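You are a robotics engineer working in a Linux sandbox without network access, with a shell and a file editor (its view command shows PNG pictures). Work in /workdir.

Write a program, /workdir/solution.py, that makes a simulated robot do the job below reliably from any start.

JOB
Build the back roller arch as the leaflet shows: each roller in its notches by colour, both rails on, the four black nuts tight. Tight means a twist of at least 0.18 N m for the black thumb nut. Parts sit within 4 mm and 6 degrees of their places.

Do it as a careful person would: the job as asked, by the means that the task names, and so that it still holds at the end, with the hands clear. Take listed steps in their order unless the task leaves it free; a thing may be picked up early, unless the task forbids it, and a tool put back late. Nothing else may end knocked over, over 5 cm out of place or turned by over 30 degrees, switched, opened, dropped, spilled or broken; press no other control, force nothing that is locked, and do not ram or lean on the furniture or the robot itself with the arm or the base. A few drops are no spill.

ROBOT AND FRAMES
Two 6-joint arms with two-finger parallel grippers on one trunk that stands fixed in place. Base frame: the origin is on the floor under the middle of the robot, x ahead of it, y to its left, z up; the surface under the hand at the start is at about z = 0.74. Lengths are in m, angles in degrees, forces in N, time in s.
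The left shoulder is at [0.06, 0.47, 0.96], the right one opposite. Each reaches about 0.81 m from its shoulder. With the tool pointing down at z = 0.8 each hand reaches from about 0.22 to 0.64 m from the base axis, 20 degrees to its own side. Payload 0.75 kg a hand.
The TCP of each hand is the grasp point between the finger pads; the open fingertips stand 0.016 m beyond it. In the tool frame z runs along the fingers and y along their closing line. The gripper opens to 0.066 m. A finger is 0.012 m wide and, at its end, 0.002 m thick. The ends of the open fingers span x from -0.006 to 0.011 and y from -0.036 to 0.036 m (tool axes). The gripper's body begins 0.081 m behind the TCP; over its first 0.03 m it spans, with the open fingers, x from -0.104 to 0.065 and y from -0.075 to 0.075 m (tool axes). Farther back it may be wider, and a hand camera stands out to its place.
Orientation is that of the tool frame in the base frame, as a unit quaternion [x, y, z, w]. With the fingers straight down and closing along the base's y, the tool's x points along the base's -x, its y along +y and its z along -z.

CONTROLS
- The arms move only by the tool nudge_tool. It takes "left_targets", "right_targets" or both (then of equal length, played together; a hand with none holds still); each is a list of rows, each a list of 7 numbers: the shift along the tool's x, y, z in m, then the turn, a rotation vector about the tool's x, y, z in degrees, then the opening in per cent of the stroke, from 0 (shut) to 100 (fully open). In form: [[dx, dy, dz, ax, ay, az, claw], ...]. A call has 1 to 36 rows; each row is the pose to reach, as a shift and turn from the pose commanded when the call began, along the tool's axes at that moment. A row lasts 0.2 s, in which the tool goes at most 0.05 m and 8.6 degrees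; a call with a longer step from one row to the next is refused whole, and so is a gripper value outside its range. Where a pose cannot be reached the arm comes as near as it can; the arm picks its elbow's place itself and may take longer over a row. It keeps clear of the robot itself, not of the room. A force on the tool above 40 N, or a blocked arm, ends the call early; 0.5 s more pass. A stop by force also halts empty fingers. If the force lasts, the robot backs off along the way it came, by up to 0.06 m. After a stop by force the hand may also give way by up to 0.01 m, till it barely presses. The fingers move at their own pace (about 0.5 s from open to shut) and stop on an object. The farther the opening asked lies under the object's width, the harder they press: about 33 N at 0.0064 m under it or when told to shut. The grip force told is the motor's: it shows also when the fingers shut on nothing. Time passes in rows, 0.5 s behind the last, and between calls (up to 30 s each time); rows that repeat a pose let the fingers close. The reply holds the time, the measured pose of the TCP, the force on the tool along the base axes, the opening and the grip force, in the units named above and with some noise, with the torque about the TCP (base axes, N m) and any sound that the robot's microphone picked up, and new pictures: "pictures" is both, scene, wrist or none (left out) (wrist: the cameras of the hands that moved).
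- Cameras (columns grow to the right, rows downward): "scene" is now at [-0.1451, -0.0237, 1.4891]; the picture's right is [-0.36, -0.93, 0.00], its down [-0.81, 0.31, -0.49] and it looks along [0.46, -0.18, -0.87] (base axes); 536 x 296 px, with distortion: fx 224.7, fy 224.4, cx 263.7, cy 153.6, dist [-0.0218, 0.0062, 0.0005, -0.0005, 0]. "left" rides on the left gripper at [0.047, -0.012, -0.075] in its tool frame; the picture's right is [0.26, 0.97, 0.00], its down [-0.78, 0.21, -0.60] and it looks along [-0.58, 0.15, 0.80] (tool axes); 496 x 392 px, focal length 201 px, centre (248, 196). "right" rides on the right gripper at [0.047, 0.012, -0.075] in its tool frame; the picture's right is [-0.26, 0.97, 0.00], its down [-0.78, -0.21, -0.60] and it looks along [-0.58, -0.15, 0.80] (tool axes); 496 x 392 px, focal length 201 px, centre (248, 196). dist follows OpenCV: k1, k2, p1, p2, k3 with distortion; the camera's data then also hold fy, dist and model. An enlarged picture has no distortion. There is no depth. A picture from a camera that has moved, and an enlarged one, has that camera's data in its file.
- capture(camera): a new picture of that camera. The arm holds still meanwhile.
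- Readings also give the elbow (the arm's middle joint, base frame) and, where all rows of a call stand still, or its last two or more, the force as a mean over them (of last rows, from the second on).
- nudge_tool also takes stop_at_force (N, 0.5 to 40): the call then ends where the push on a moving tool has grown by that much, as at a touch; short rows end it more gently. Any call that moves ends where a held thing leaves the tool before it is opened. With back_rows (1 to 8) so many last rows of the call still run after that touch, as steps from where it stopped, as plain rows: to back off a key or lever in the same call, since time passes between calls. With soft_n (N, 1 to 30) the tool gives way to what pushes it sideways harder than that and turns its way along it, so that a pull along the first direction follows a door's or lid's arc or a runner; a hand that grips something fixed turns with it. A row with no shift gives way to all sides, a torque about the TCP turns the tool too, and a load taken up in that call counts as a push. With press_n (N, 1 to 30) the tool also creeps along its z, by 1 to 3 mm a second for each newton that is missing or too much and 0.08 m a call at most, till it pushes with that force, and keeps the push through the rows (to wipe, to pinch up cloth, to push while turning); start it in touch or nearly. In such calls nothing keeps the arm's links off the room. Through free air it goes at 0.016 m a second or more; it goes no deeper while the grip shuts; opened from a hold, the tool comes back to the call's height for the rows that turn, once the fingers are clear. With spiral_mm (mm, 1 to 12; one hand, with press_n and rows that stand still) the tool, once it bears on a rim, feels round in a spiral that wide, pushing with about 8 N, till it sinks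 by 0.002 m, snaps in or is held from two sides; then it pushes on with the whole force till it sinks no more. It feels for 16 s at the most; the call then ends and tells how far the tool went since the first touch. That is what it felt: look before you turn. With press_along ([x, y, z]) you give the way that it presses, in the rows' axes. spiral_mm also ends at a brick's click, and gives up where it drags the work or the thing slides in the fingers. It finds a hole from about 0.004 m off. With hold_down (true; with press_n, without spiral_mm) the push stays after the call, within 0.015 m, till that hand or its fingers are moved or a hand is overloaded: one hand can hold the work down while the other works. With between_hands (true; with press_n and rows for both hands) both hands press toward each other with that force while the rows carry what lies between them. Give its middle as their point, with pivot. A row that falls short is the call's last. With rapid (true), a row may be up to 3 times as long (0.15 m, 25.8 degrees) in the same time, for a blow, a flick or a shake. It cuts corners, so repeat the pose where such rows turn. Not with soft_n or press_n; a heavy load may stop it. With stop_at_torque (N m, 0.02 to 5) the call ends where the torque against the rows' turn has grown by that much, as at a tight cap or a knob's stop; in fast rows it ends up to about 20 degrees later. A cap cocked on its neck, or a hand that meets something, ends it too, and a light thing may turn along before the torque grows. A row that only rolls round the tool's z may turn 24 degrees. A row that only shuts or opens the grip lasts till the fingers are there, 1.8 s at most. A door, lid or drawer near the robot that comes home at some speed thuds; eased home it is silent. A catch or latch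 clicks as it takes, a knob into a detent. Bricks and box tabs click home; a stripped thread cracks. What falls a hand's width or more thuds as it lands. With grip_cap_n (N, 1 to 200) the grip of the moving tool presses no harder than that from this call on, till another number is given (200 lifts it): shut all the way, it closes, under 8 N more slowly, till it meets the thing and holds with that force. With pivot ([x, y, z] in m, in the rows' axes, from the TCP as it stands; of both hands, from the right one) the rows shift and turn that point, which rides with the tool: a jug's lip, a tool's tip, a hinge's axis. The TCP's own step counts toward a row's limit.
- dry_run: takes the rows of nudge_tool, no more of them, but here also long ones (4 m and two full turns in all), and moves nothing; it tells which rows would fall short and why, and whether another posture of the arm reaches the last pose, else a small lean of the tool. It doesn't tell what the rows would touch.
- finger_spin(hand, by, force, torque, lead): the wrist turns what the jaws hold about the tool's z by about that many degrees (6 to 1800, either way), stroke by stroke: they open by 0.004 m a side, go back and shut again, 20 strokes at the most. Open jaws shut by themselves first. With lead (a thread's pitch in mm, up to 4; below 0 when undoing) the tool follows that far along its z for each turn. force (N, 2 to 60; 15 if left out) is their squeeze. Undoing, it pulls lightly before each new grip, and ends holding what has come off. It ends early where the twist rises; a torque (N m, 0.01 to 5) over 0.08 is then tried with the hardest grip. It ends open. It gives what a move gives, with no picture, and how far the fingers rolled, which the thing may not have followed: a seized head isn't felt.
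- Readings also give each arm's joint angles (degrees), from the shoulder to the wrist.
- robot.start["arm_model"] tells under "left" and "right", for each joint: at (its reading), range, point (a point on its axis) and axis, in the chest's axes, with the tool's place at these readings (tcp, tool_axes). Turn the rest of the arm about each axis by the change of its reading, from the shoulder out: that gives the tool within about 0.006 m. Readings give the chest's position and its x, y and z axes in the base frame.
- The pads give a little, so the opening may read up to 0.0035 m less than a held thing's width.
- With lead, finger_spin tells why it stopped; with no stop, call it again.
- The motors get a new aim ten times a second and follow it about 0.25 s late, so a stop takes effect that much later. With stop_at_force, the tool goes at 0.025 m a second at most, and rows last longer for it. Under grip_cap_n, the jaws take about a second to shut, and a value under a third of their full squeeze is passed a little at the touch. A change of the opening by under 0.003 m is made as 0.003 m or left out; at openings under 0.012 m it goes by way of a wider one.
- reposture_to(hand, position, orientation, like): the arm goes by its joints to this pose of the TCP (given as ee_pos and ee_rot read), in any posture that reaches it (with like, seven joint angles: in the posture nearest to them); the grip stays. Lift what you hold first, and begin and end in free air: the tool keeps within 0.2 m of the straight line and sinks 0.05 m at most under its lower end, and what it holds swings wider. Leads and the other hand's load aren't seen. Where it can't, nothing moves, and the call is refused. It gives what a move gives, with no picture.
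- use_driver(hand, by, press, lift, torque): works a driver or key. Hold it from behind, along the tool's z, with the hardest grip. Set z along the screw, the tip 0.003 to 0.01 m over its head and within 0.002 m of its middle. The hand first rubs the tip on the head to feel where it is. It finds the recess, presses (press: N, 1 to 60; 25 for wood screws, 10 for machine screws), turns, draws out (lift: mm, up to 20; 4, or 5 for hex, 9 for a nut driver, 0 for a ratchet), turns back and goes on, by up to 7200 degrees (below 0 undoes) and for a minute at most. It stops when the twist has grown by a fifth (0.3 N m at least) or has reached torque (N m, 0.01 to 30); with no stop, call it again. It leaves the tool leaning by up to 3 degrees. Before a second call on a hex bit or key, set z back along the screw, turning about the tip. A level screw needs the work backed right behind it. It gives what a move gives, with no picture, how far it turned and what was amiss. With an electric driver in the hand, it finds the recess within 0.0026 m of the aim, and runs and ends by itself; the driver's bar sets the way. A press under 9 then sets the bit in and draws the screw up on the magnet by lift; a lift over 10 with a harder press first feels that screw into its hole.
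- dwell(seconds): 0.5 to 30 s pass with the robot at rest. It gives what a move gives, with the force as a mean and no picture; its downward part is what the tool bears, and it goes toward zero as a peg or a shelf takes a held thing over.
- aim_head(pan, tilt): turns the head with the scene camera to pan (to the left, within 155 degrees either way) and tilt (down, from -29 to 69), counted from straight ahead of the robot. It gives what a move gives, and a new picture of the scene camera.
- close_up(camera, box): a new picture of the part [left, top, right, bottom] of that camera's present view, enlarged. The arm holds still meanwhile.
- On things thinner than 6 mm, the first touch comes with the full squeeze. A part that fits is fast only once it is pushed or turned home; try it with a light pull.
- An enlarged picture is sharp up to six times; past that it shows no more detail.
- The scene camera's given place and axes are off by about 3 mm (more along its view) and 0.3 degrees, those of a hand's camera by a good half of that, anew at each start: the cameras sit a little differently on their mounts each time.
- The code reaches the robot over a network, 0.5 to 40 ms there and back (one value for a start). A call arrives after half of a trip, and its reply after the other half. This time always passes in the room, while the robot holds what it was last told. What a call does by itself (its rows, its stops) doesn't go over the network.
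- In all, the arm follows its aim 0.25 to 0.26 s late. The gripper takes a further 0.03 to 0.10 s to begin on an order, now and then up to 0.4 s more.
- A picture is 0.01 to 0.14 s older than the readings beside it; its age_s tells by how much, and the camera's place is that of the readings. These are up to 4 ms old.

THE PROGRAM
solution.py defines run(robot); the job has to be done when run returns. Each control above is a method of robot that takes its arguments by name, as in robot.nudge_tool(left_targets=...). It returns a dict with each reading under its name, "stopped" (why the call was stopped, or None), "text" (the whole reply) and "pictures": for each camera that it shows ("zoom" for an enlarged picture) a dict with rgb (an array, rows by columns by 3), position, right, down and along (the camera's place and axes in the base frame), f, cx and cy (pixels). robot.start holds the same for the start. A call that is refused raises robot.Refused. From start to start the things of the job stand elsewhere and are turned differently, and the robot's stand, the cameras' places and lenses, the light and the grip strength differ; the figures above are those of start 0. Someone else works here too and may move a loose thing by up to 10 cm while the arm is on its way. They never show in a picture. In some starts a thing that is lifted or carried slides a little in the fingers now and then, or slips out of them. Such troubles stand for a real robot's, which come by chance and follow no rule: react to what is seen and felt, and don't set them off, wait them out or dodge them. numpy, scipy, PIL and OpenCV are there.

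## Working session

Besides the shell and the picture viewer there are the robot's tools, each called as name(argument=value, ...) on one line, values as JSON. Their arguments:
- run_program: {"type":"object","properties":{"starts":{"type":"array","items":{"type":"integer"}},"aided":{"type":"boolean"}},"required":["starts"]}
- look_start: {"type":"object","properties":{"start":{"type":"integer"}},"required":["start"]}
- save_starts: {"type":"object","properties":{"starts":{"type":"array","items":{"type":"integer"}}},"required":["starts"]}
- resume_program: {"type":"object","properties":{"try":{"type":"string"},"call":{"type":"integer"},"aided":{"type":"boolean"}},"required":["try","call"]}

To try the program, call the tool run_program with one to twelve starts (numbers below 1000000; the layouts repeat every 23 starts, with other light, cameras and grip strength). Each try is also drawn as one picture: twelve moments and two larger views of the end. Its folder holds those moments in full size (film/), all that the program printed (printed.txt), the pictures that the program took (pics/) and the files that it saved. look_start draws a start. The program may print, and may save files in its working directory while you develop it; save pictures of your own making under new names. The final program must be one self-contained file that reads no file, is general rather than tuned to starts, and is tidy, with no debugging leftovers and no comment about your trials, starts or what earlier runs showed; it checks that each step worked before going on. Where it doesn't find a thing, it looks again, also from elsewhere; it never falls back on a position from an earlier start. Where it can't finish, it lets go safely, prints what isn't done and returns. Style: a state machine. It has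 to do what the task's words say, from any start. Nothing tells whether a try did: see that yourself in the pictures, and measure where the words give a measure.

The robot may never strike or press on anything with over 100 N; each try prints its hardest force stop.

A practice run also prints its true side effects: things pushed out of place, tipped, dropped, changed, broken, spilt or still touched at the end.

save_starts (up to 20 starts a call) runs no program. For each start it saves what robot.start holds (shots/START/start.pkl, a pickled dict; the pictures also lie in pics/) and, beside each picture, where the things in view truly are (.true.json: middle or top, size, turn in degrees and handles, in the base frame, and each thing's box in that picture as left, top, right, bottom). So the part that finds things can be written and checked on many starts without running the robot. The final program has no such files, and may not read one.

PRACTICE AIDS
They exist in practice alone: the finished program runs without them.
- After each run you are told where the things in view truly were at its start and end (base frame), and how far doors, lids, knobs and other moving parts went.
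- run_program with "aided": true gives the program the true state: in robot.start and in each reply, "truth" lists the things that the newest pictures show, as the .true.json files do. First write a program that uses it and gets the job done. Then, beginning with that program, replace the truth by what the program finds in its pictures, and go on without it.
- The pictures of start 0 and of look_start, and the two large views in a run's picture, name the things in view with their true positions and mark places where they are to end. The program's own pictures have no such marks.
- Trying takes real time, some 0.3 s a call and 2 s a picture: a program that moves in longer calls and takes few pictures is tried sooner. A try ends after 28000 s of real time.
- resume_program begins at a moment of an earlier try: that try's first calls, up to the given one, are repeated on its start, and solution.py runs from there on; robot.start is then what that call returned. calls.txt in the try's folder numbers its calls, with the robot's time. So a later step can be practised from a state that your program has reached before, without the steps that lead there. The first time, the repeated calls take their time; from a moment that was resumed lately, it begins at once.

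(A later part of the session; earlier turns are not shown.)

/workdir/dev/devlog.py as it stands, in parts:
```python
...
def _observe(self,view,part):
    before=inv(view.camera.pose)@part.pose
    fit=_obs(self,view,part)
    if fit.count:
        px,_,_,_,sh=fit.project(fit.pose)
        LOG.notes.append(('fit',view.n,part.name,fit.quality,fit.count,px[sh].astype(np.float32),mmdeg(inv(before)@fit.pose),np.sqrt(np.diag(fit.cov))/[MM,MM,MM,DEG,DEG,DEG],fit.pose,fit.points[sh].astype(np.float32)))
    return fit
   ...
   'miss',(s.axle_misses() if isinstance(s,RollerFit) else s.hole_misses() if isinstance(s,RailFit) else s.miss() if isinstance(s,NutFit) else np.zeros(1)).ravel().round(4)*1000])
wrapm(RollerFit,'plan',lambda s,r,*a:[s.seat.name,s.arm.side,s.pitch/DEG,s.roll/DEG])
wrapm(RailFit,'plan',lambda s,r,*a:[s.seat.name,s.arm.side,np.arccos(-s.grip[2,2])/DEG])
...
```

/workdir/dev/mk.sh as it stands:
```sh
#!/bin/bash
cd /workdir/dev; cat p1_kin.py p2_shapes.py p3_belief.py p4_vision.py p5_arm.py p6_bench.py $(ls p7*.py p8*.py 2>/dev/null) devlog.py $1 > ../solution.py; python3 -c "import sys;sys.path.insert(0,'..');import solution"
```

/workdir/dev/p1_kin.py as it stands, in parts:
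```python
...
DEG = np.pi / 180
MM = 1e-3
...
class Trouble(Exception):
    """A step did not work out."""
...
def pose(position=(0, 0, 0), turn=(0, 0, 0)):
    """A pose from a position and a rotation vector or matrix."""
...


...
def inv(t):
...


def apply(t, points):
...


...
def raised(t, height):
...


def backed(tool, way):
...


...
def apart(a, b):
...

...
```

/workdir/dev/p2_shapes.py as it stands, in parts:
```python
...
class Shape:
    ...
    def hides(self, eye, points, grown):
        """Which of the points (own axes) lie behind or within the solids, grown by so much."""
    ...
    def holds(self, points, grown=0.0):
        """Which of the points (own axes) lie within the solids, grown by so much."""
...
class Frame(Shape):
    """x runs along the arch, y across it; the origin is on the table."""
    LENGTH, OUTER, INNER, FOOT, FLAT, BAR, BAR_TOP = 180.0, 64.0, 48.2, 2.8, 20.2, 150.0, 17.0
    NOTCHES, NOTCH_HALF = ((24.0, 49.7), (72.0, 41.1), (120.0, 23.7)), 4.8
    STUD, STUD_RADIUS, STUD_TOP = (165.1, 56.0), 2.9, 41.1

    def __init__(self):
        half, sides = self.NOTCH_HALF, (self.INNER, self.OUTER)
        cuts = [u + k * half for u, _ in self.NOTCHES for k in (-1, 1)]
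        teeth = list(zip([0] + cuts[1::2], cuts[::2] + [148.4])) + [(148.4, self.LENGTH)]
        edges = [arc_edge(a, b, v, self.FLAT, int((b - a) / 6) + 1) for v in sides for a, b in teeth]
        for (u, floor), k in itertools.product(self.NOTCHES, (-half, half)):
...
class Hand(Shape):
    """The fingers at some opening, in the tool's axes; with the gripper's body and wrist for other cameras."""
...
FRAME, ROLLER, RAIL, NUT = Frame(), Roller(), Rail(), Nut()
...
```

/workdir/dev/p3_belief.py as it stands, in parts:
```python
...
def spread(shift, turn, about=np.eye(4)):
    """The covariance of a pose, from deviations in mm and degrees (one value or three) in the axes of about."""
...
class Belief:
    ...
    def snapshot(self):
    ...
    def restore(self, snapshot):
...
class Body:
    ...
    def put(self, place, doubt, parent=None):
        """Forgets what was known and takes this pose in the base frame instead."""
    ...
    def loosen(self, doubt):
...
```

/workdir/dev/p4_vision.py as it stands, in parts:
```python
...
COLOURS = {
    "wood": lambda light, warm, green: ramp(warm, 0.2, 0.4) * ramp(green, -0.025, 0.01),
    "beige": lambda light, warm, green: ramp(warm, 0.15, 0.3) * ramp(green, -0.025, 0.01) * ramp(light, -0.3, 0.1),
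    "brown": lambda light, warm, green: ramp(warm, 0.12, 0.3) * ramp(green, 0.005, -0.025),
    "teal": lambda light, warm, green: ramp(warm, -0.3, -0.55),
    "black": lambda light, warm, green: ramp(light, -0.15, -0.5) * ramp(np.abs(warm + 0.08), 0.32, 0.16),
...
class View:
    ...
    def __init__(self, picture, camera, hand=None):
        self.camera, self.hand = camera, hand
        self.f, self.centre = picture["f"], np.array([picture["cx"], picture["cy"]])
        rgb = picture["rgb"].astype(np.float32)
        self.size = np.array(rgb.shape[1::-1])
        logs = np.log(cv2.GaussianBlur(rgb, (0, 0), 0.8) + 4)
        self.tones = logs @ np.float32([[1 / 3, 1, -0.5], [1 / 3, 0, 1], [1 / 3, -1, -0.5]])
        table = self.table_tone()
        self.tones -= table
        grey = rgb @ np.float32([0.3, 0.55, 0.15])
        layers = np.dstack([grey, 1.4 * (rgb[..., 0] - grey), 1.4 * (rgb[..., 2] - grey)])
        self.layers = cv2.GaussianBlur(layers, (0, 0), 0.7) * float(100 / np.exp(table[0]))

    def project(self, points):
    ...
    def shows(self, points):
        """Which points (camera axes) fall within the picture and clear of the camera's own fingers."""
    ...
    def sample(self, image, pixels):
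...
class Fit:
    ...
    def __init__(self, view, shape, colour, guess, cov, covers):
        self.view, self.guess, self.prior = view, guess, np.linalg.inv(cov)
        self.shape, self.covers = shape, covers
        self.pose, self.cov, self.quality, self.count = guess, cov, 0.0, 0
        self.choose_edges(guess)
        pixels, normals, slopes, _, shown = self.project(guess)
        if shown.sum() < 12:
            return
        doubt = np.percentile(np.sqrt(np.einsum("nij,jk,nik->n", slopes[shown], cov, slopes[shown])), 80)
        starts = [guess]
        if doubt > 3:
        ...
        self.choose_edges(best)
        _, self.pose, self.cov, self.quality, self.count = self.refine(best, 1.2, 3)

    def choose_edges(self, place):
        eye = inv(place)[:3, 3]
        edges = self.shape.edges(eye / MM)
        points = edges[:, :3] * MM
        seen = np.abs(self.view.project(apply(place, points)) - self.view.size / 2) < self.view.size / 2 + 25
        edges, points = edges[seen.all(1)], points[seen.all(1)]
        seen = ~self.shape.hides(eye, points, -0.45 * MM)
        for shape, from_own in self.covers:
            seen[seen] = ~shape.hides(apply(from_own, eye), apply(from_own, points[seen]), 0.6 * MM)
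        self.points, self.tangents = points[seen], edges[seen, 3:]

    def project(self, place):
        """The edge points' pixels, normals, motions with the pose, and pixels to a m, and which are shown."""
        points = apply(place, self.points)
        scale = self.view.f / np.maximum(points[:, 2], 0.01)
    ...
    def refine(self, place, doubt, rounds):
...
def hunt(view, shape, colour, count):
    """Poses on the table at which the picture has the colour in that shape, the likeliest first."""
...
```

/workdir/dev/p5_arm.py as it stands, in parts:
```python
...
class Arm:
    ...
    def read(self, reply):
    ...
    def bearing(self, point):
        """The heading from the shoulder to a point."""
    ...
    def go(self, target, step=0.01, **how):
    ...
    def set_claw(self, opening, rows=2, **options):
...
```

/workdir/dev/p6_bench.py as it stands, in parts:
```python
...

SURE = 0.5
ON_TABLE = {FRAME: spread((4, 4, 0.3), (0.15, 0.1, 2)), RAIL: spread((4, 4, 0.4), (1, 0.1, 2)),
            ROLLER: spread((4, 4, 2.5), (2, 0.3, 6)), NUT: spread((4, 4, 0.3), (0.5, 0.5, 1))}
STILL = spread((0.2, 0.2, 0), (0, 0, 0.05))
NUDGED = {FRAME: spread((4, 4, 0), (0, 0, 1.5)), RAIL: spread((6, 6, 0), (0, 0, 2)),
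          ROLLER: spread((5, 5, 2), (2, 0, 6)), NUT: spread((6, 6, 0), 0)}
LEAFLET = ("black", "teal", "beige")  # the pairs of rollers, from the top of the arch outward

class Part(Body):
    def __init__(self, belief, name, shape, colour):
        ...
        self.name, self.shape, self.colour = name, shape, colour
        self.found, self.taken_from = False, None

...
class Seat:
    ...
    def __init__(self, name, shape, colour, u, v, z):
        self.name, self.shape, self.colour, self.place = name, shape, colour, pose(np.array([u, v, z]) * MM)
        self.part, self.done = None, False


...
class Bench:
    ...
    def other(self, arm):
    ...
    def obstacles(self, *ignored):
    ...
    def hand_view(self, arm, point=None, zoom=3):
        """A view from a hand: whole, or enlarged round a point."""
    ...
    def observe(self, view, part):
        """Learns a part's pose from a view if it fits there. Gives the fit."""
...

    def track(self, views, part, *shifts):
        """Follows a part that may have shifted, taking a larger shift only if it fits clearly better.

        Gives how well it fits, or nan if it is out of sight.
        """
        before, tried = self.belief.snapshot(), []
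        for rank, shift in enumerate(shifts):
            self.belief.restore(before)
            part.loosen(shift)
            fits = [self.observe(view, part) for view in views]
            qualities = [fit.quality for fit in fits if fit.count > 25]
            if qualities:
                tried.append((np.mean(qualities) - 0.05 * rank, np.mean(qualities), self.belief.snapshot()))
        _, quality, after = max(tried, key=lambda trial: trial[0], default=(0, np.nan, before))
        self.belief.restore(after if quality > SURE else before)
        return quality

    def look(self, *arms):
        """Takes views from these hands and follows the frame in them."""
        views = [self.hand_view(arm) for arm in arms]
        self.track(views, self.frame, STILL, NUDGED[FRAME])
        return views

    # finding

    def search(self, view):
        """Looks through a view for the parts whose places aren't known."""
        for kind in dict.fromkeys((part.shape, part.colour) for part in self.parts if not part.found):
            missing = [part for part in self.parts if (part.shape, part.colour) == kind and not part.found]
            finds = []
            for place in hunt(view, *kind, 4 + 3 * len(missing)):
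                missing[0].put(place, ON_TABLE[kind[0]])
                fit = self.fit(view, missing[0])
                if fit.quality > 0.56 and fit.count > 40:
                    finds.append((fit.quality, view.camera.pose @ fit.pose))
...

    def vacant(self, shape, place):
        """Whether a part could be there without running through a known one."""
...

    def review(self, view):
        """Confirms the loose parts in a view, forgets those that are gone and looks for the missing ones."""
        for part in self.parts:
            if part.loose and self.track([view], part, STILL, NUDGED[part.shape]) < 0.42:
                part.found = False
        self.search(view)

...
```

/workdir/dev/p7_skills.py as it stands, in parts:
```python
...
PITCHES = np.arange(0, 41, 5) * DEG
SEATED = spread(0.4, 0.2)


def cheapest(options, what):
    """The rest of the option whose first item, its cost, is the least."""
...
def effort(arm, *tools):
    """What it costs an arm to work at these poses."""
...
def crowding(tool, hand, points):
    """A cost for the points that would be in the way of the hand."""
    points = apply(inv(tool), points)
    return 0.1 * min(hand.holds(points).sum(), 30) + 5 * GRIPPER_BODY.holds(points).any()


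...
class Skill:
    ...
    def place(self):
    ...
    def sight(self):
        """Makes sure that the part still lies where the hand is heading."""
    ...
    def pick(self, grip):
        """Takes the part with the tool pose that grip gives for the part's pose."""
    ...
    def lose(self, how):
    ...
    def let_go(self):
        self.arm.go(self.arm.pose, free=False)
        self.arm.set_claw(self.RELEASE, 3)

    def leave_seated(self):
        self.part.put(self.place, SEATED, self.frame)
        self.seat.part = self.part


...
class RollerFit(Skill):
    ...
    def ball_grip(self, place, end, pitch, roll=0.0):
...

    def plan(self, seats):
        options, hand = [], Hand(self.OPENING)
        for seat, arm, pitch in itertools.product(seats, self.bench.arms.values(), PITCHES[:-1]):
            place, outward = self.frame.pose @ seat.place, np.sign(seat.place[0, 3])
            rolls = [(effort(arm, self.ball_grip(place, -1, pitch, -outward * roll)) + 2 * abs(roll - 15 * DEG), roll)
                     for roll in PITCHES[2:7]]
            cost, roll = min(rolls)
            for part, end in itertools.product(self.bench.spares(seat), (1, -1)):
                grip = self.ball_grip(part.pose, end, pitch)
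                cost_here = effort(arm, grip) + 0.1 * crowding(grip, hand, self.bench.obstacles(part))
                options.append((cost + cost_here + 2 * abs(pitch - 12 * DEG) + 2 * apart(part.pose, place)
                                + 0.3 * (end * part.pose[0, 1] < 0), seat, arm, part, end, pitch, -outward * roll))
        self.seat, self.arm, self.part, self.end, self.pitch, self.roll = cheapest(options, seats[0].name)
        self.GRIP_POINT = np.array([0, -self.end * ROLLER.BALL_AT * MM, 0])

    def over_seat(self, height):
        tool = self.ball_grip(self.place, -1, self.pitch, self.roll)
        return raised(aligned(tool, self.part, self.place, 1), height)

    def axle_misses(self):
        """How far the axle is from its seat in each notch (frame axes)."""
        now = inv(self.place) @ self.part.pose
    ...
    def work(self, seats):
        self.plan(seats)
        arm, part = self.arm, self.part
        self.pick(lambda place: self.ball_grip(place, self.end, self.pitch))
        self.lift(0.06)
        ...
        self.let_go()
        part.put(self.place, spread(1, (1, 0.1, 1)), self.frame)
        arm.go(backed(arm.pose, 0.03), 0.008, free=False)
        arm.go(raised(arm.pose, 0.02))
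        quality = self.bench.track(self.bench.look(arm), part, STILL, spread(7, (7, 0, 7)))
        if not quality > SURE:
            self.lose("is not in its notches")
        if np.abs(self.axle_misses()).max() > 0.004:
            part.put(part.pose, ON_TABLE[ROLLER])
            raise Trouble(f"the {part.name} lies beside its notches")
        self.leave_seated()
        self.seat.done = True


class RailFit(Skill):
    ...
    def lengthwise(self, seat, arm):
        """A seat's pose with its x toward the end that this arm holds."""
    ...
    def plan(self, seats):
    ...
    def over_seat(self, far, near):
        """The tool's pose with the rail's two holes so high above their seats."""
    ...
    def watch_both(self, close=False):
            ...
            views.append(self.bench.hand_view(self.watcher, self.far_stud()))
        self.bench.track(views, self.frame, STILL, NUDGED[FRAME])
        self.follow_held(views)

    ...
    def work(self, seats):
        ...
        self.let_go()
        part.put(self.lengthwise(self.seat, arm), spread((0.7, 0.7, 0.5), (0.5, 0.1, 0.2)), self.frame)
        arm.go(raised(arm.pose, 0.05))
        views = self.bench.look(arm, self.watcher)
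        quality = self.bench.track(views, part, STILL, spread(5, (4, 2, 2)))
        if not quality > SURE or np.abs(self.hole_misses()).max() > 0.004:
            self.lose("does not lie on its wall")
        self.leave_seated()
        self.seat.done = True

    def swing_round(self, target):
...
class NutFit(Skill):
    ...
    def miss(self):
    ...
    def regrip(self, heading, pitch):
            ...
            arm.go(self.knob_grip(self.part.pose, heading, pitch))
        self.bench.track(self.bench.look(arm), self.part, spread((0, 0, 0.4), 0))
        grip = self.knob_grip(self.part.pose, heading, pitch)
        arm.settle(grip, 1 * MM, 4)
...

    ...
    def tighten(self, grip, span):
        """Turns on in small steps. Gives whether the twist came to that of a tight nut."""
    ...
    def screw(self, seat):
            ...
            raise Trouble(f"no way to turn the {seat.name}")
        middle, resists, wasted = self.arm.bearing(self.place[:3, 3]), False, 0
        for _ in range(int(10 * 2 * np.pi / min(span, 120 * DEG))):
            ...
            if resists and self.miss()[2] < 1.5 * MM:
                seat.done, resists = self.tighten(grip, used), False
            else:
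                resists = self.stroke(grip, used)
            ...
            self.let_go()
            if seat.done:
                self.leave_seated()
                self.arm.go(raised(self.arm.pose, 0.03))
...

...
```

```bash
cd /workdir/dev; cat > ed.py <<'E'
def sub(f,*pairs):
    s=open(f).read()
    for a,b in zip(pairs[::2],pairs[1::2]):
        assert s.count(a)==1,(f,s.count(a),a)
        s=s.replace(a,b)
    open(f,'w').write(s)
def between(f,a,b,new):
    s=open(f).read();assert s.count(a)==1,(f,s.count(a),a);i=s.index(a);j=s.index(b,i+1) if b else len(s)
    open(f,'w').write(s[:i]+new+s[j:])
E
python3 - <<'E'
from ed import *
sub('p4_vision.py','''        grey = rgb @ np.float32([0.3, 0.55, 0.15])
        layers = np.dstack([grey, 1.4 * (rgb[..., 0] - grey), 1.4 * (rgb[..., 2] - grey)])
        self.layers = cv2.GaussianBlur(layers, (0, 0), 0.7) * float(100 / np.exp(table[0]))
''','''        levels = 140 * np.log(cv2.GaussianBlur(rgb, (0, 0), 0.7) / float(np.exp(table[0])) + 0.4)
        grey = levels @ np.float32([0.3, 0.55, 0.15])
        self.layers = np.dstack([grey, 1.4 * (levels[..., 0] - grey), 1.4 * (levels[..., 2] - grey)])
''',
'''        _, self.pose, self.cov, self.quality, self.count = self.refine(best, 1.2, 3)
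''','''        _, self.pose, self.cov, self.quality, self.count = self.refine(best, 1.2, 3)
        self.tint = self.coloured(colour)

    def uncovered(self, eye, points):
        seen = np.ones(len(points), bool)
        for shape, from_own in self.covers:
            seen[seen] = ~shape.hides(apply(from_own, eye), apply(from_own, points[seen]), 0.6 * MM)
        return seen

    def coloured(self, colour):
        """How well the part's colour shows where it should."""
        spots = apply(self.pose, self.shape.spots[self.uncovered(inv(self.pose)[:3, 3], self.shape.spots)])
        pixels = self.view.project(spots[self.view.shows(spots)])
        fits = COLOURS[colour](*self.view.sample(self.view.tones.transpose(2, 0, 1), pixels))
        return fits.mean() if len(fits) > 3 else 1.0
''',
'''        for shape, from_own in self.covers:
            seen[seen] = ~shape.hides(apply(from_own, eye), apply(from_own, points[seen]), 0.6 * MM)
        self.points,''','''        seen[seen] = self.uncovered(eye, points[seen])
        self.points,''')
sub('p2_shapes.py','NOTCHES, NOTCH_HALF = ((24.0, 49.7), (72.0, 41.1), (120.0, 23.7)), 4.8','NOTCHES, NOTCH_HALF = ((24.0, 49.7), (72.0, 41.1), (120.0, 23.7)), 4.8')
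between('p6_bench.py','    def track(self','    def look(self','''    def track(self, views, part, *shifts):
        """Follows a part, with all that is seated in it, taking a larger shift only if it fits clearly better.

        Gives how well it fits, or nan if it is out of sight.
        """
        group = [part] + [other for other in self.parts if other.parent is part and other.found]
        sights = list(itertools.product(views, group))
        before, tried = self.belief.snapshot(), []
        for rank, shift in enumerate(shifts):
            self.belief.restore(before)
            part.loosen(shift)
            fits = [self.observe(*sight) for sight in sights]
            counts = [min(fit.count, 120) for fit in fits]
            if sum(counts) > 25:
                quality = np.average([fit.quality for fit in fits], weights=counts)
                tried.append((quality - 0.04 * rank, quality, self.belief.snapshot()))
                sights = [sights[k] for k in np.argsort(counts)[::-1] if counts[k]]
        _, quality, after = max(tried, key=lambda trial: trial[0], default=(0, np.nan, before))
        self.belief.restore(after if quality > SURE else before)
        return quality

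''')
sub('p6_bench.py','''        views = [self.hand_view(arm) for arm in arms]
        self.track(views, self.frame, STILL, NUDGED[FRAME])
        return views
''','''        views = [self.hand_view(arm) for arm in arms]
        self.follow_frame(views)
        return views

    def follow_frame(self, views):
        for seat in self.seats:
            if seat.done:
                seat.part.put(self.frame.pose @ seat.place, IN_SEAT[seat.shape], self.frame)
        return self.track(views, self.frame, STILL, NUDGED[FRAME])
''',
'LEAFLET = (','''IN_SEAT = {RAIL: spread((0.5, 0.5, 0.2), (0.4, 0.05, 0.15)), ROLLER: spread((0.6, 1.2, 0.7), (0.3, 0.1, 0.5)),
           NUT: spread((0.2, 0.2, 0.4), 0.3)}
LEAFLET = (''',
'self.found, self.taken_from = False, None','self.found, self.taken_from, self.failures = False, None, 0',
'self.part, self.done = None, False','self.part, self.tried, self.done = None, False, False',
'''            missing = [part for part in self.parts if (part.shape, part.colour) == kind and not part.found]
            finds = []
''','''            missing = [part for part in self.parts if (part.shape, part.colour) == kind and not part.found]
            for seat in self.seats:
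                if missing and (seat.shape, seat.colour) == kind and self.find_seated(view, seat, missing[0]):
                    missing.pop(0)
            finds = []
''',
"for place in hunt(view, *kind, 4 + 3 * len(missing)):","for place in hunt(view, *kind, 4 + 3 * len(missing)) if missing else []:",
'''    def vacant(self''','''    def find_seated(self, view, seat, part):
        """Whether a part that was lost at a seat is in it after all."""
        if seat.part or not seat.tried or not self.frame.found:
            return False
        doubt = spread((0, 0, 3), 0) if seat.shape is NUT else 0
        part.put(self.frame.pose @ seat.place, IN_SEAT[seat.shape] + doubt, self.frame)
        fit = self.fit(view, part)
        if fit.quality > 0.6 and fit.count > 40:
            self.observe(view, part)
            seat.part, seat.done, part.found = part, seat.shape is not NUT, True
        return part.found

    def vacant(self''',
'''        for part in self.parts:
            if part.loose and self.track([view], part, STILL, NUDGED[part.shape]) < 0.42:
                part.found = False
''','''        if self.frame.found and self.follow_frame([view]) < GONE:
            self.frame.found = False
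        for part in self.parts[1:]:
            if part.loose and self.track([view], part, STILL, NUDGED[part.shape]) < GONE:
                part.found = False
''',
'SURE = 0.5\n','SURE, GONE = 0.5, 0.45\n')
sub('p7_skills.py','SEATED = spread(0.4, 0.2)\n','',
'self.part.put(self.place, SEATED, self.frame)\n        self.seat.part = self.part\n','self.part.put(self.place, IN_SEAT[self.part.shape], self.frame)\n        self.seat.part, self.seat.done = self.part, True\n',
'''        self.arm.set_claw(self.RELEASE, 3)
''','''        self.arm.set_claw(self.RELEASE, 3)
        self.frame.loosen(spread((0.6, 0.6, 0), (0, 0, 0.2)))
''',
'''        part.put(self.place, spread(1, (1, 0.1, 1)), self.frame)
        arm.go(backed(arm.pose, 0.03), 0.008, free=False)
        arm.go(raised(arm.pose, 0.02))
        quality = self.bench.track(self.bench.look(arm), part, STILL, spread(7, (7, 0, 7)))
        if not quality > SURE:
            self.lose("is not in its notches")
        if np.abs(self.axle_misses()).max() > 0.004:
''','''        part.put(self.place, IN_SEAT[ROLLER])
        self.seat.tried = True
        arm.go(backed(arm.pose, 0.03), 0.008, free=False)
        arm.go(raised(arm.pose, 0.02))
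        views = self.bench.look(arm)
        part.put(self.place, IN_SEAT[ROLLER], self.frame)
        if not self.bench.track(views, part, STILL, spread(7, (7, 0, 7))) > SURE:
            self.lose("is not in its notches")
        if np.abs(self.axle_misses()).max() > 0.0065:
''',
'''            raise Trouble(f"the {part.name} lies beside its notches")
        self.leave_seated()
        self.seat.done = True
''','''            raise Trouble(f"the {part.name} lies beside its notches")
        self.leave_seated()
''',
'''            self.lose("does not lie on its wall")
        self.leave_seated()
        self.seat.done = True
''','''            self.lose("does not lie on its wall")
        self.leave_seated()
''',
'''        part.put(self.lengthwise(self.seat, arm), spread((0.7, 0.7, 0.5), (0.5, 0.1, 0.2)), self.frame)
        arm.go(raised(arm.pose, 0.05))
        views = self.bench.look(arm, self.watcher)
''','''        part.put(self.place, IN_SEAT[RAIL])
        self.seat.tried = True
        arm.go(raised(arm.pose, 0.05))
        views = self.bench.look(arm, self.watcher)
        part.put(self.lengthwise(self.seat, arm), IN_SEAT[RAIL], self.frame)
''',
'self.bench.track(views, self.frame, STILL, NUDGED[FRAME])','self.bench.follow_frame(views)',
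'''        seat.part = self.part
        self.stroke''','''        seat.part, seat.tried = self.part, True
        self.stroke''',
'''        self.bench.track(self.bench.look(arm), self.part, spread((0, 0, 0.4), 0))
''','''        self.part.put(raised(self.place, self.miss()[2]), spread((0.2, 0.2, 0.5), 0.3), self.frame)
        self.bench.look(arm)
''',
'''                seat.done, resists = self.tighten(grip, used), False
''','''                tight, resists = self.tighten(grip, used), False
''',
'''            if seat.done:
                self.leave''','''            if tight:
                self.leave''',
'middle, resists, wasted = self.arm.bearing(self.place[:3, 3]), False, 0','middle, resists, tight = self.arm.bearing(self.place[:3, 3]), False, False',
'return 0.1 * min(hand.holds(points).sum(), 30)','return 0.3 * min(hand.holds(points).sum(), 15)',
'''        self.pick(lambda place: self.ball_grip(place, self.end, self.pitch))''','''        self.pick(lambda place: self.ball_grip(place, *self.taking))''',
)
between('p7_skills.py','''    def plan(self, seats):
        options, hand = [], Hand(self.OPENING)''','    def over_seat(self, height)','''    def plan(self, seats):
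        options, hand = [], Hand(self.OPENING)
        spares = {part: self.bench.obstacles(part) for part in self.bench.spares(seats[0])}
        for arm, pitch in itertools.product(self.bench.arms.values(), PITCHES[:-1]):
            takings, placings = [], []
            for part, end, roll in itertools.product(spares, (1, -1), np.arange(-20, 21, 10) * DEG):
                grip = self.ball_grip(part.pose, end, pitch, roll)
                cost = effort(arm, grip) + 3 * abs(roll) + 0.3 * (end * part.pose[0, 1] < 0) + part.failures
                if np.isfinite(cost):
                    takings.append((cost + crowding(grip, hand, spares[part]), part, (end, pitch, roll)))
            for seat, lean in itertools.product(seats, PITCHES[2:7]):
                roll = -np.sign(seat.place[0, 3]) * lean
                grip = self.ball_grip(self.frame.pose @ seat.place, -1, pitch, roll)
                placings.append((effort(arm, grip) + 2 * abs(lean - 15 * DEG), seat, roll))
            for (taking, part, how), (placing, seat, roll) in itertools.product(takings, placings):
                cost = taking + placing + 2 * abs(pitch - 12 * DEG) + 2 * apart(part.pose, self.frame.pose @ seat.place)
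                options.append((cost, seat, arm, part, how, pitch, roll))
        self.seat, self.arm, self.part, self.taking, self.pitch, self.roll = cheapest(options, seats[0].name)
        self.GRIP_POINT = np.array([0, -self.taking[0] * ROLLER.BALL_AT * MM, 0])

''')
sub('devlog.py',"fit.pose,fit.points[sh].astype(np.float32)))","fit.pose,fit.points[sh].astype(np.float32),fit.tint))",
"[s.seat.name,s.arm.side,s.pitch/DEG,s.roll/DEG]","[s.seat.name,s.arm.side,s.pitch/DEG,s.roll/DEG,s.taking[2]/DEG]")
E
./mk.sh
```

```text
(no output)
```

run_program(starts=[1,3,6,9])

```text
start 1: the program ran to its end; ended at 2201 s after 1001 calls; force stops 0; side effects: none; picture: runs/017_start1/film.png
truly, at the start (base frame, m): roller frame middle [0.574, -0.106, 0.771], turned -89.0 degrees; beige roller middle [0.364, -0.069, 0.768], turned -90.0 degrees; teal roller middle [0.365, -0.237, 0.768], turned -90.0 degrees; black roller middle [0.363, 0.043, 0.768], turned -90.0 degrees; black roller middle [0.364, -0.181, 0.768], turned -90.0 degrees; teal roller middle [0.363, -0.013, 0.768], turned -90.0 degrees; beige roller middle [0.364, -0.125, 0.768], turned -90.0 degrees; curved keeper rail middle [0.513, 0.114, 0.765], turned 3.0 degrees; curved keeper rail middle [0.494, -0.358, 0.765], turned -13.0 degrees; black thumb nut middle [0.484, 0.171, 0.747], turned 135.0 degrees; black thumb nut middle [0.628, 0.167, 0.747], turned 179.0 degrees; black thumb nut middle [0.433, -0.444, 0.747], turned 111.0 degrees; black thumb nut middle [0.63, -0.45, 0.747], turned 137.0 degrees; ribbed roller rest middle [0.364, -0.097, 0.745], turned -90.0 degrees; green plug middle [0.405, -0.518, 0.747], turned -90.0 degrees; orange plug middle [0.44, -0.518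, 0.747], turned -90.0 degrees
truly, at the end (base frame, m): roller frame middle [0.464, -0.103, 0.771], turned -89.0 degrees; beige roller middle [0.46, 0.018, 0.767], turned -89.0 degrees; teal roller middle [0.465, -0.175, 0.784], turned -90.0 degrees; black roller middle [0.464, -0.079, 0.793], turned -89.0 degrees; black roller middle [0.465, -0.126, 0.793], turned 91.0 degrees; teal roller middle [0.462, -0.031, 0.784], turned -89.0 degrees; beige roller middle [0.466, -0.222, 0.767], turned -89.0 degrees; curved keeper rail middle [0.407, -0.104, 0.785], turned -89.0 degrees; curved keeper rail middle [0.521, -0.102, 0.785], turned 91.0 degrees; black thumb nut middle [0.405, 0.061, 0.776], turned 154.0 degrees; black thumb nut middle [0.517, 0.063, 0.776], turned -179.0 degrees; black thumb nut middle [0.411, -0.269, 0.776], turned 44.0 degrees; black thumb nut middle [0.523, -0.267, 0.776], turned 165.0 degrees; blue plug middle [0.335, -0.518, 0.747], turned -90.0 degrees; yellow plug middle [0.37, -0.518, 0.747], turned -90.0 degrees; green plug middle [0.405, -0.518, 0.747], turned -90.0 degrees
[127]    !! stopped 127 stopped in row 9 (right hand): the held thing left the tool; the commanded pose is now the measured one
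[127] Trouble: stopped in row 9 (right hand): the held thing left the tool; the commanded pose is now the measured one
[250] Trouble: the rail does not lie on its wall
[562]    !! stopped 562 stopped in row 3 (left hand): the torque grew by the amount asked; the commanded pose is now the measured one
[700]    !! stopped 700 stopped in row 35 (right hand): the torque grew by the amount asked; the commanded pose is now the measured one
[747]    !! stopped 747 stopped in row 19 (left hand): the torque grew by the amount asked; the commanded pose is now the measured one
[851]    !! stopped 851 stopped in row 12 (left hand): the torque grew by the amount asked; the commanded pose is now the measured one
[988]    !! stopped 988 stopped in row 15 (right hand): the torque grew by the amount asked; the commanded pose is now the measured one
[1001] The arch is built.
[1001] t 2201.4 cpu 136

start 3: the program ran to its end; ended at 2278 s after 1075 calls; force stops 0; side effects: none; picture: runs/017_start3/film.png
truly, at the start (base frame, m): roller frame middle [0.555, -0.006, 0.771], turned -88.0 degrees; beige roller middle [0.397, 0.03, 0.768], turned -91.0 degrees; teal roller middle [0.394, -0.138, 0.768], turned -91.0 degrees; black roller middle [0.399, 0.142, 0.768], turned -91.0 degrees; black roller middle [0.395, -0.082, 0.768], turned -91.0 degrees; teal roller middle [0.398, 0.086, 0.768], turned -91.0 degrees; beige roller middle [0.396, -0.026, 0.768], turned -91.0 degrees; curved keeper rail middle [0.514, 0.205, 0.765], turned -1.0 degrees; curved keeper rail middle [0.483, -0.218, 0.765], turned 0.0 degrees; black thumb nut middle [0.496, 0.257, 0.747], turned 113.0 degrees; black thumb nut middle [0.608, 0.25, 0.747], turned 99.0 degrees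; black thumb nut middle [0.464, -0.295, 0.747], turned -173.0 degrees; black thumb nut middle [0.649, -0.263, 0.747], turned 144.0 degrees; ribbed roller rest middle [0.397, 0.002, 0.745], turned -91.0 degrees; blue plug middle [0.335, -0.418, 0.747], turned -90.0 degrees; yellow plug middle [0.37, -0.418, 0.747], turned -90.0 degrees
truly, at the end (base frame, m): roller frame middle [0.503, -0.012, 0.771], turned -90.0 degrees; beige roller middle [0.502, 0.108, 0.767], turned -90.0 degrees; teal roller middle [0.503, -0.083, 0.784], turned -90.0 degrees; black roller middle [0.502, 0.012, 0.793], turned -90.0 degrees; black roller middle [0.502, -0.036, 0.793], turned 90.0 degrees; teal roller middle [0.504, 0.06, 0.784], turned -90.0 degrees; beige roller middle [0.504, -0.132, 0.767], turned -90.0 degrees; curved keeper rail middle [0.56, -0.012, 0.785], turned -90.0 degrees; curved keeper rail middle [0.447, -0.012, 0.785], turned 90.0 degrees; black thumb nut middle [0.448, 0.153, 0.776], turned 138.0 degrees; black thumb nut middle [0.56, 0.153, 0.776], turned 114.0 degrees; black thumb nut middle [0.446, -0.177, 0.776], turned -131.0 degrees; black thumb nut middle [0.558, -0.177, 0.776], turned 157.0 degrees; blue plug middle [0.335, -0.418, 0.747], turned -90.0 degrees; yellow plug middle [0.37, -0.418, 0.747], turned -90.0 degrees; green plug middle [0.405, -0.418, 0.747], turned -90.0 degrees
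[357] Trouble: the rail does not lie on its wall
[539]    !! stopped 539 stopped in row 29 (left hand): the torque grew by the amount asked; the commanded pose is now the measured one
[573] Trouble: the nut is not where it was
[744]    !! stopped 744 stopped in row 5 (right hand): the torque grew by the amount asked; the commanded pose is now the measured one
[898]    !! stopped 898 stopped in row 29 (left hand): the torque grew by the amount asked; the commanded pose is now the measured one
[1043]    !! stopped 1043 stopped in row 15 (right hand): the torque grew by the amount asked; the commanded pose is now the measured one
[1075] The arch is built.
[1075] t 2277.7 cpu 159

start 6: the program ran to its end; ended at 2595 s after 1215 calls; force stops 0; side effects: none; picture: runs/017_start6/film.png
truly, at the start (base frame, m): roller frame middle [0.568, -0.009, 0.771], turned -93.0 degrees; beige roller middle [0.39, 0.016, 0.768], turned -88.0 degrees; teal roller middle [0.394, -0.152, 0.768], turned -88.0 degrees; black roller middle [0.386, 0.128, 0.768], turned -88.0 degrees; black roller middle [0.393, -0.096, 0.768], turned -88.0 degrees; teal roller middle [0.388, 0.072, 0.768], turned -88.0 degrees; beige roller middle [0.391, -0.04, 0.768], turned -88.0 degrees; curved keeper rail middle [0.505, 0.2, 0.765], turned 0.0 degrees; curved keeper rail middle [0.522, -0.265, 0.765], turned -6.0 degrees; black thumb nut middle [0.399, 0.241, 0.747], turned 17.0 degrees; black thumb nut middle [0.589, 0.246, 0.747], turned -9.0 degrees; black thumb nut middle [0.381, -0.343, 0.747], turned 27.0 degrees; black thumb nut middle [0.497, -0.34, 0.747], turned 64.0 degrees; ribbed roller rest middle [0.39, -0.012, 0.745], turned -88.0 degrees; yellow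 plug middle [0.37, -0.418, 0.747], turned -90.0 degrees; green plug middle [0.405, -0.418, 0.747], turned -90.0 degrees
truly, at the end (base frame, m): roller frame middle [0.516, -0.015, 0.771], turned -85.0 degrees; beige roller middle [0.506, 0.104, 0.767], turned -85.0 degrees; teal roller middle [0.523, -0.086, 0.785], turned 95.0 degrees; black roller middle [0.513, 0.008, 0.793], turned 95.0 degrees; black roller middle [0.516, -0.039, 0.793], turned 95.0 degrees; teal roller middle [0.51, 0.056, 0.784], turned -85.0 degrees; beige roller middle [0.527, -0.135, 0.767], turned -85.0 degrees; curved keeper rail middle [0.459, -0.02, 0.785], turned -85.0 degrees; curved keeper rail middle [0.573, -0.011, 0.785], turned 95.0 degrees; black thumb nut middle [0.446, 0.145, 0.776], turned 46.0 degrees; black thumb nut middle [0.558, 0.154, 0.776], turned 18.0 degrees; black thumb nut middle [0.473, -0.184, 0.776], turned 67.0 degrees; black thumb nut middle [0.585, -0.175, 0.776], turned 104.0 degrees; blue plug middle [0.335, -0.418, 0.747], turned -90.0 degrees; yellow plug middle [0.37, -0.418, 0.747], turned -90.0 degrees; green plug middle [0.405, -0.418, 0.747], turned -90.0 degrees
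[68]    !! stopped 68 stopped in row 8 (right hand): the held thing left the tool; the commanded pose is now the measured one
[68] Trouble: stopped in row 8 (right hand): the held thing left the tool; the commanded pose is now the measured one
[205] Trouble: the beige roller lies beside its notches
[235] Trouble: the beige roller lies beside its notches
[255] Trouble: the beige roller is not between the fingers
[280] Trouble: a pose is out of reach
[375]    !! stopped 375 stopped in row 5 (left hand): the held thing left the tool; the commanded pose is now the measured one
[375] Trouble: stopped in row 5 (left hand): the held thing left the tool; the commanded pose is now the measured one
[486]    !! stopped 486 stopped in row 4 (left hand): the torque grew by the amount asked; the commanded pose is now the measured one
[494]    !! stopped 494 stopped in row 3 (left hand): the torque grew by the amount asked; the commanded pose is now the measured one
[614]    !! stopped 614 stopped in row 26 (left hand): the torque grew by the amount asked; the commanded pose is now the measured one
[666]    !! stopped 666 stopped in row 3 (right hand): the torque grew by the amount asked; the commanded pose is now the measured one
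[675] Trouble: the nut is not on its stud
[692] Trouble: the nut is not on its stud
[702] Trouble: the nut is not where it was
[888]    !! stopped 888 stopped in row 19 (right hand): the torque grew by the amount asked; the commanded pose is now the measured one
[939]    !! stopped 939 stopped in row 12 (left hand): the torque grew by the amount asked; the commanded pose is now the measured one
[1039]    !! stopped 1039 stopped in row 22 (left hand): the torque grew by the amount asked; the commanded pose is now the measured one
[1198]    !! stopped 1198 stopped in row 34 (right hand): the torque grew by the amount asked; the commanded pose is now the measured one
[1215] The arch is built.
[1215] t 2594.6 cpu 171

start 9: the program ran to its end; ended at 628 s after 331 calls; force stops 0; side effects: none; picture: runs/017_start9/film.png
truly, at the start (base frame, m): roller frame middle [0.617, -0.132, 0.771], turned -90.0 degrees; beige roller middle [0.434, -0.074, 0.768], turned -87.0 degrees; teal roller middle [0.443, -0.242, 0.768], turned -87.0 degrees; black roller middle [0.428, 0.037, 0.768], turned -87.0 degrees; black roller middle [0.44, -0.186, 0.768], turned -87.0 degrees; teal roller middle [0.431, -0.018, 0.768], turned -87.0 degrees; beige roller middle [0.437, -0.13, 0.768], turned -87.0 degrees; curved keeper rail middle [0.561, 0.112, 0.765], turned 1.0 degrees; curved keeper rail middle [0.549, -0.341, 0.765], turned 1.0 degrees; black thumb nut middle [0.488, 0.16, 0.747], turned -107.0 degrees; black thumb nut middle [0.562, 0.164, 0.747], turned 110.0 degrees; black thumb nut middle [0.481, -0.395, 0.747], turned 151.0 degrees; black thumb nut middle [0.651, -0.398, 0.747], turned 140.0 degrees; ribbed roller rest middle [0.436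, -0.102, 0.745], turned -87.0 degrees; blue plug middle [0.385, -0.518, 0.747], turned -90.0 degrees; yellow plug middle [0.42, -0.518, 0.747], turned -90.0 degrees
truly, at the end (base frame, m): roller frame middle [0.576, -0.109, 0.771], turned -86.0 degrees; beige roller middle [0.585, -0.228, 0.767], turned -86.0 degrees; teal roller middle [0.58, -0.18, 0.785], turned -86.0 degrees; black roller middle [0.576, -0.085, 0.793], turned -86.0 degrees; black roller middle [0.579, -0.132, 0.793], turned -86.0 degrees; teal roller middle [0.571, -0.036, 0.785], turned -86.0 degrees; beige roller middle [0.437, -0.131, 0.768], turned -87.0 degrees; curved keeper rail middle [0.561, 0.112, 0.765], turned 1.0 degrees; curved keeper rail middle [0.549, -0.341, 0.765], turned 1.0 degrees; black thumb nut middle [0.488, 0.16, 0.747], turned -107.0 degrees; black thumb nut middle [0.562, 0.164, 0.747], turned 110.0 degrees; black thumb nut middle [0.481, -0.395, 0.747], turned 151.0 degrees; black thumb nut middle [0.651, -0.398, 0.747], turned 140.0 degrees; blue plug middle [0.385, -0.518, 0.747], turned -90.0 degrees; yellow plug middle [0.42, -0.518, 0.747], turned -90.0 degrees; green plug middle [0.455, -0.518, 0.747], turned -90.0 degrees
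[121]    !! stopped 121 stopped in row 4 (left hand): the held thing left the tool; the commanded pose is now the measured one
[121] Trouble: stopped in row 4 (left hand): the held thing left the tool; the commanded pose is now the measured one
[141] Trouble: no way to reach the left teal roller
[159] Trouble: no way to reach the left teal roller
[168] Trouble: the teal roller is not where it was
[177] Trouble: the teal roller is not where it was
[187] Trouble: the teal roller is not where it was
[239] Trouble: the teal roller does not go into its notches
[306] Trouble: no way to reach the left beige roller
[311] Trouble: no way to reach the left beige roller
[315] Trouble: no way to reach the left beige roller
[319] Trouble: no way to reach the left beige roller
[323] Trouble: no way to reach the left beige roller
[327] Trouble: no way to reach the left beige roller
[331] Trouble: no way to reach the left beige roller
[331] Not done: left beige roller, far rail, near rail, far left nut, far right nut, near left nut, near right nut
[331] t 626.2 cpu 98
```

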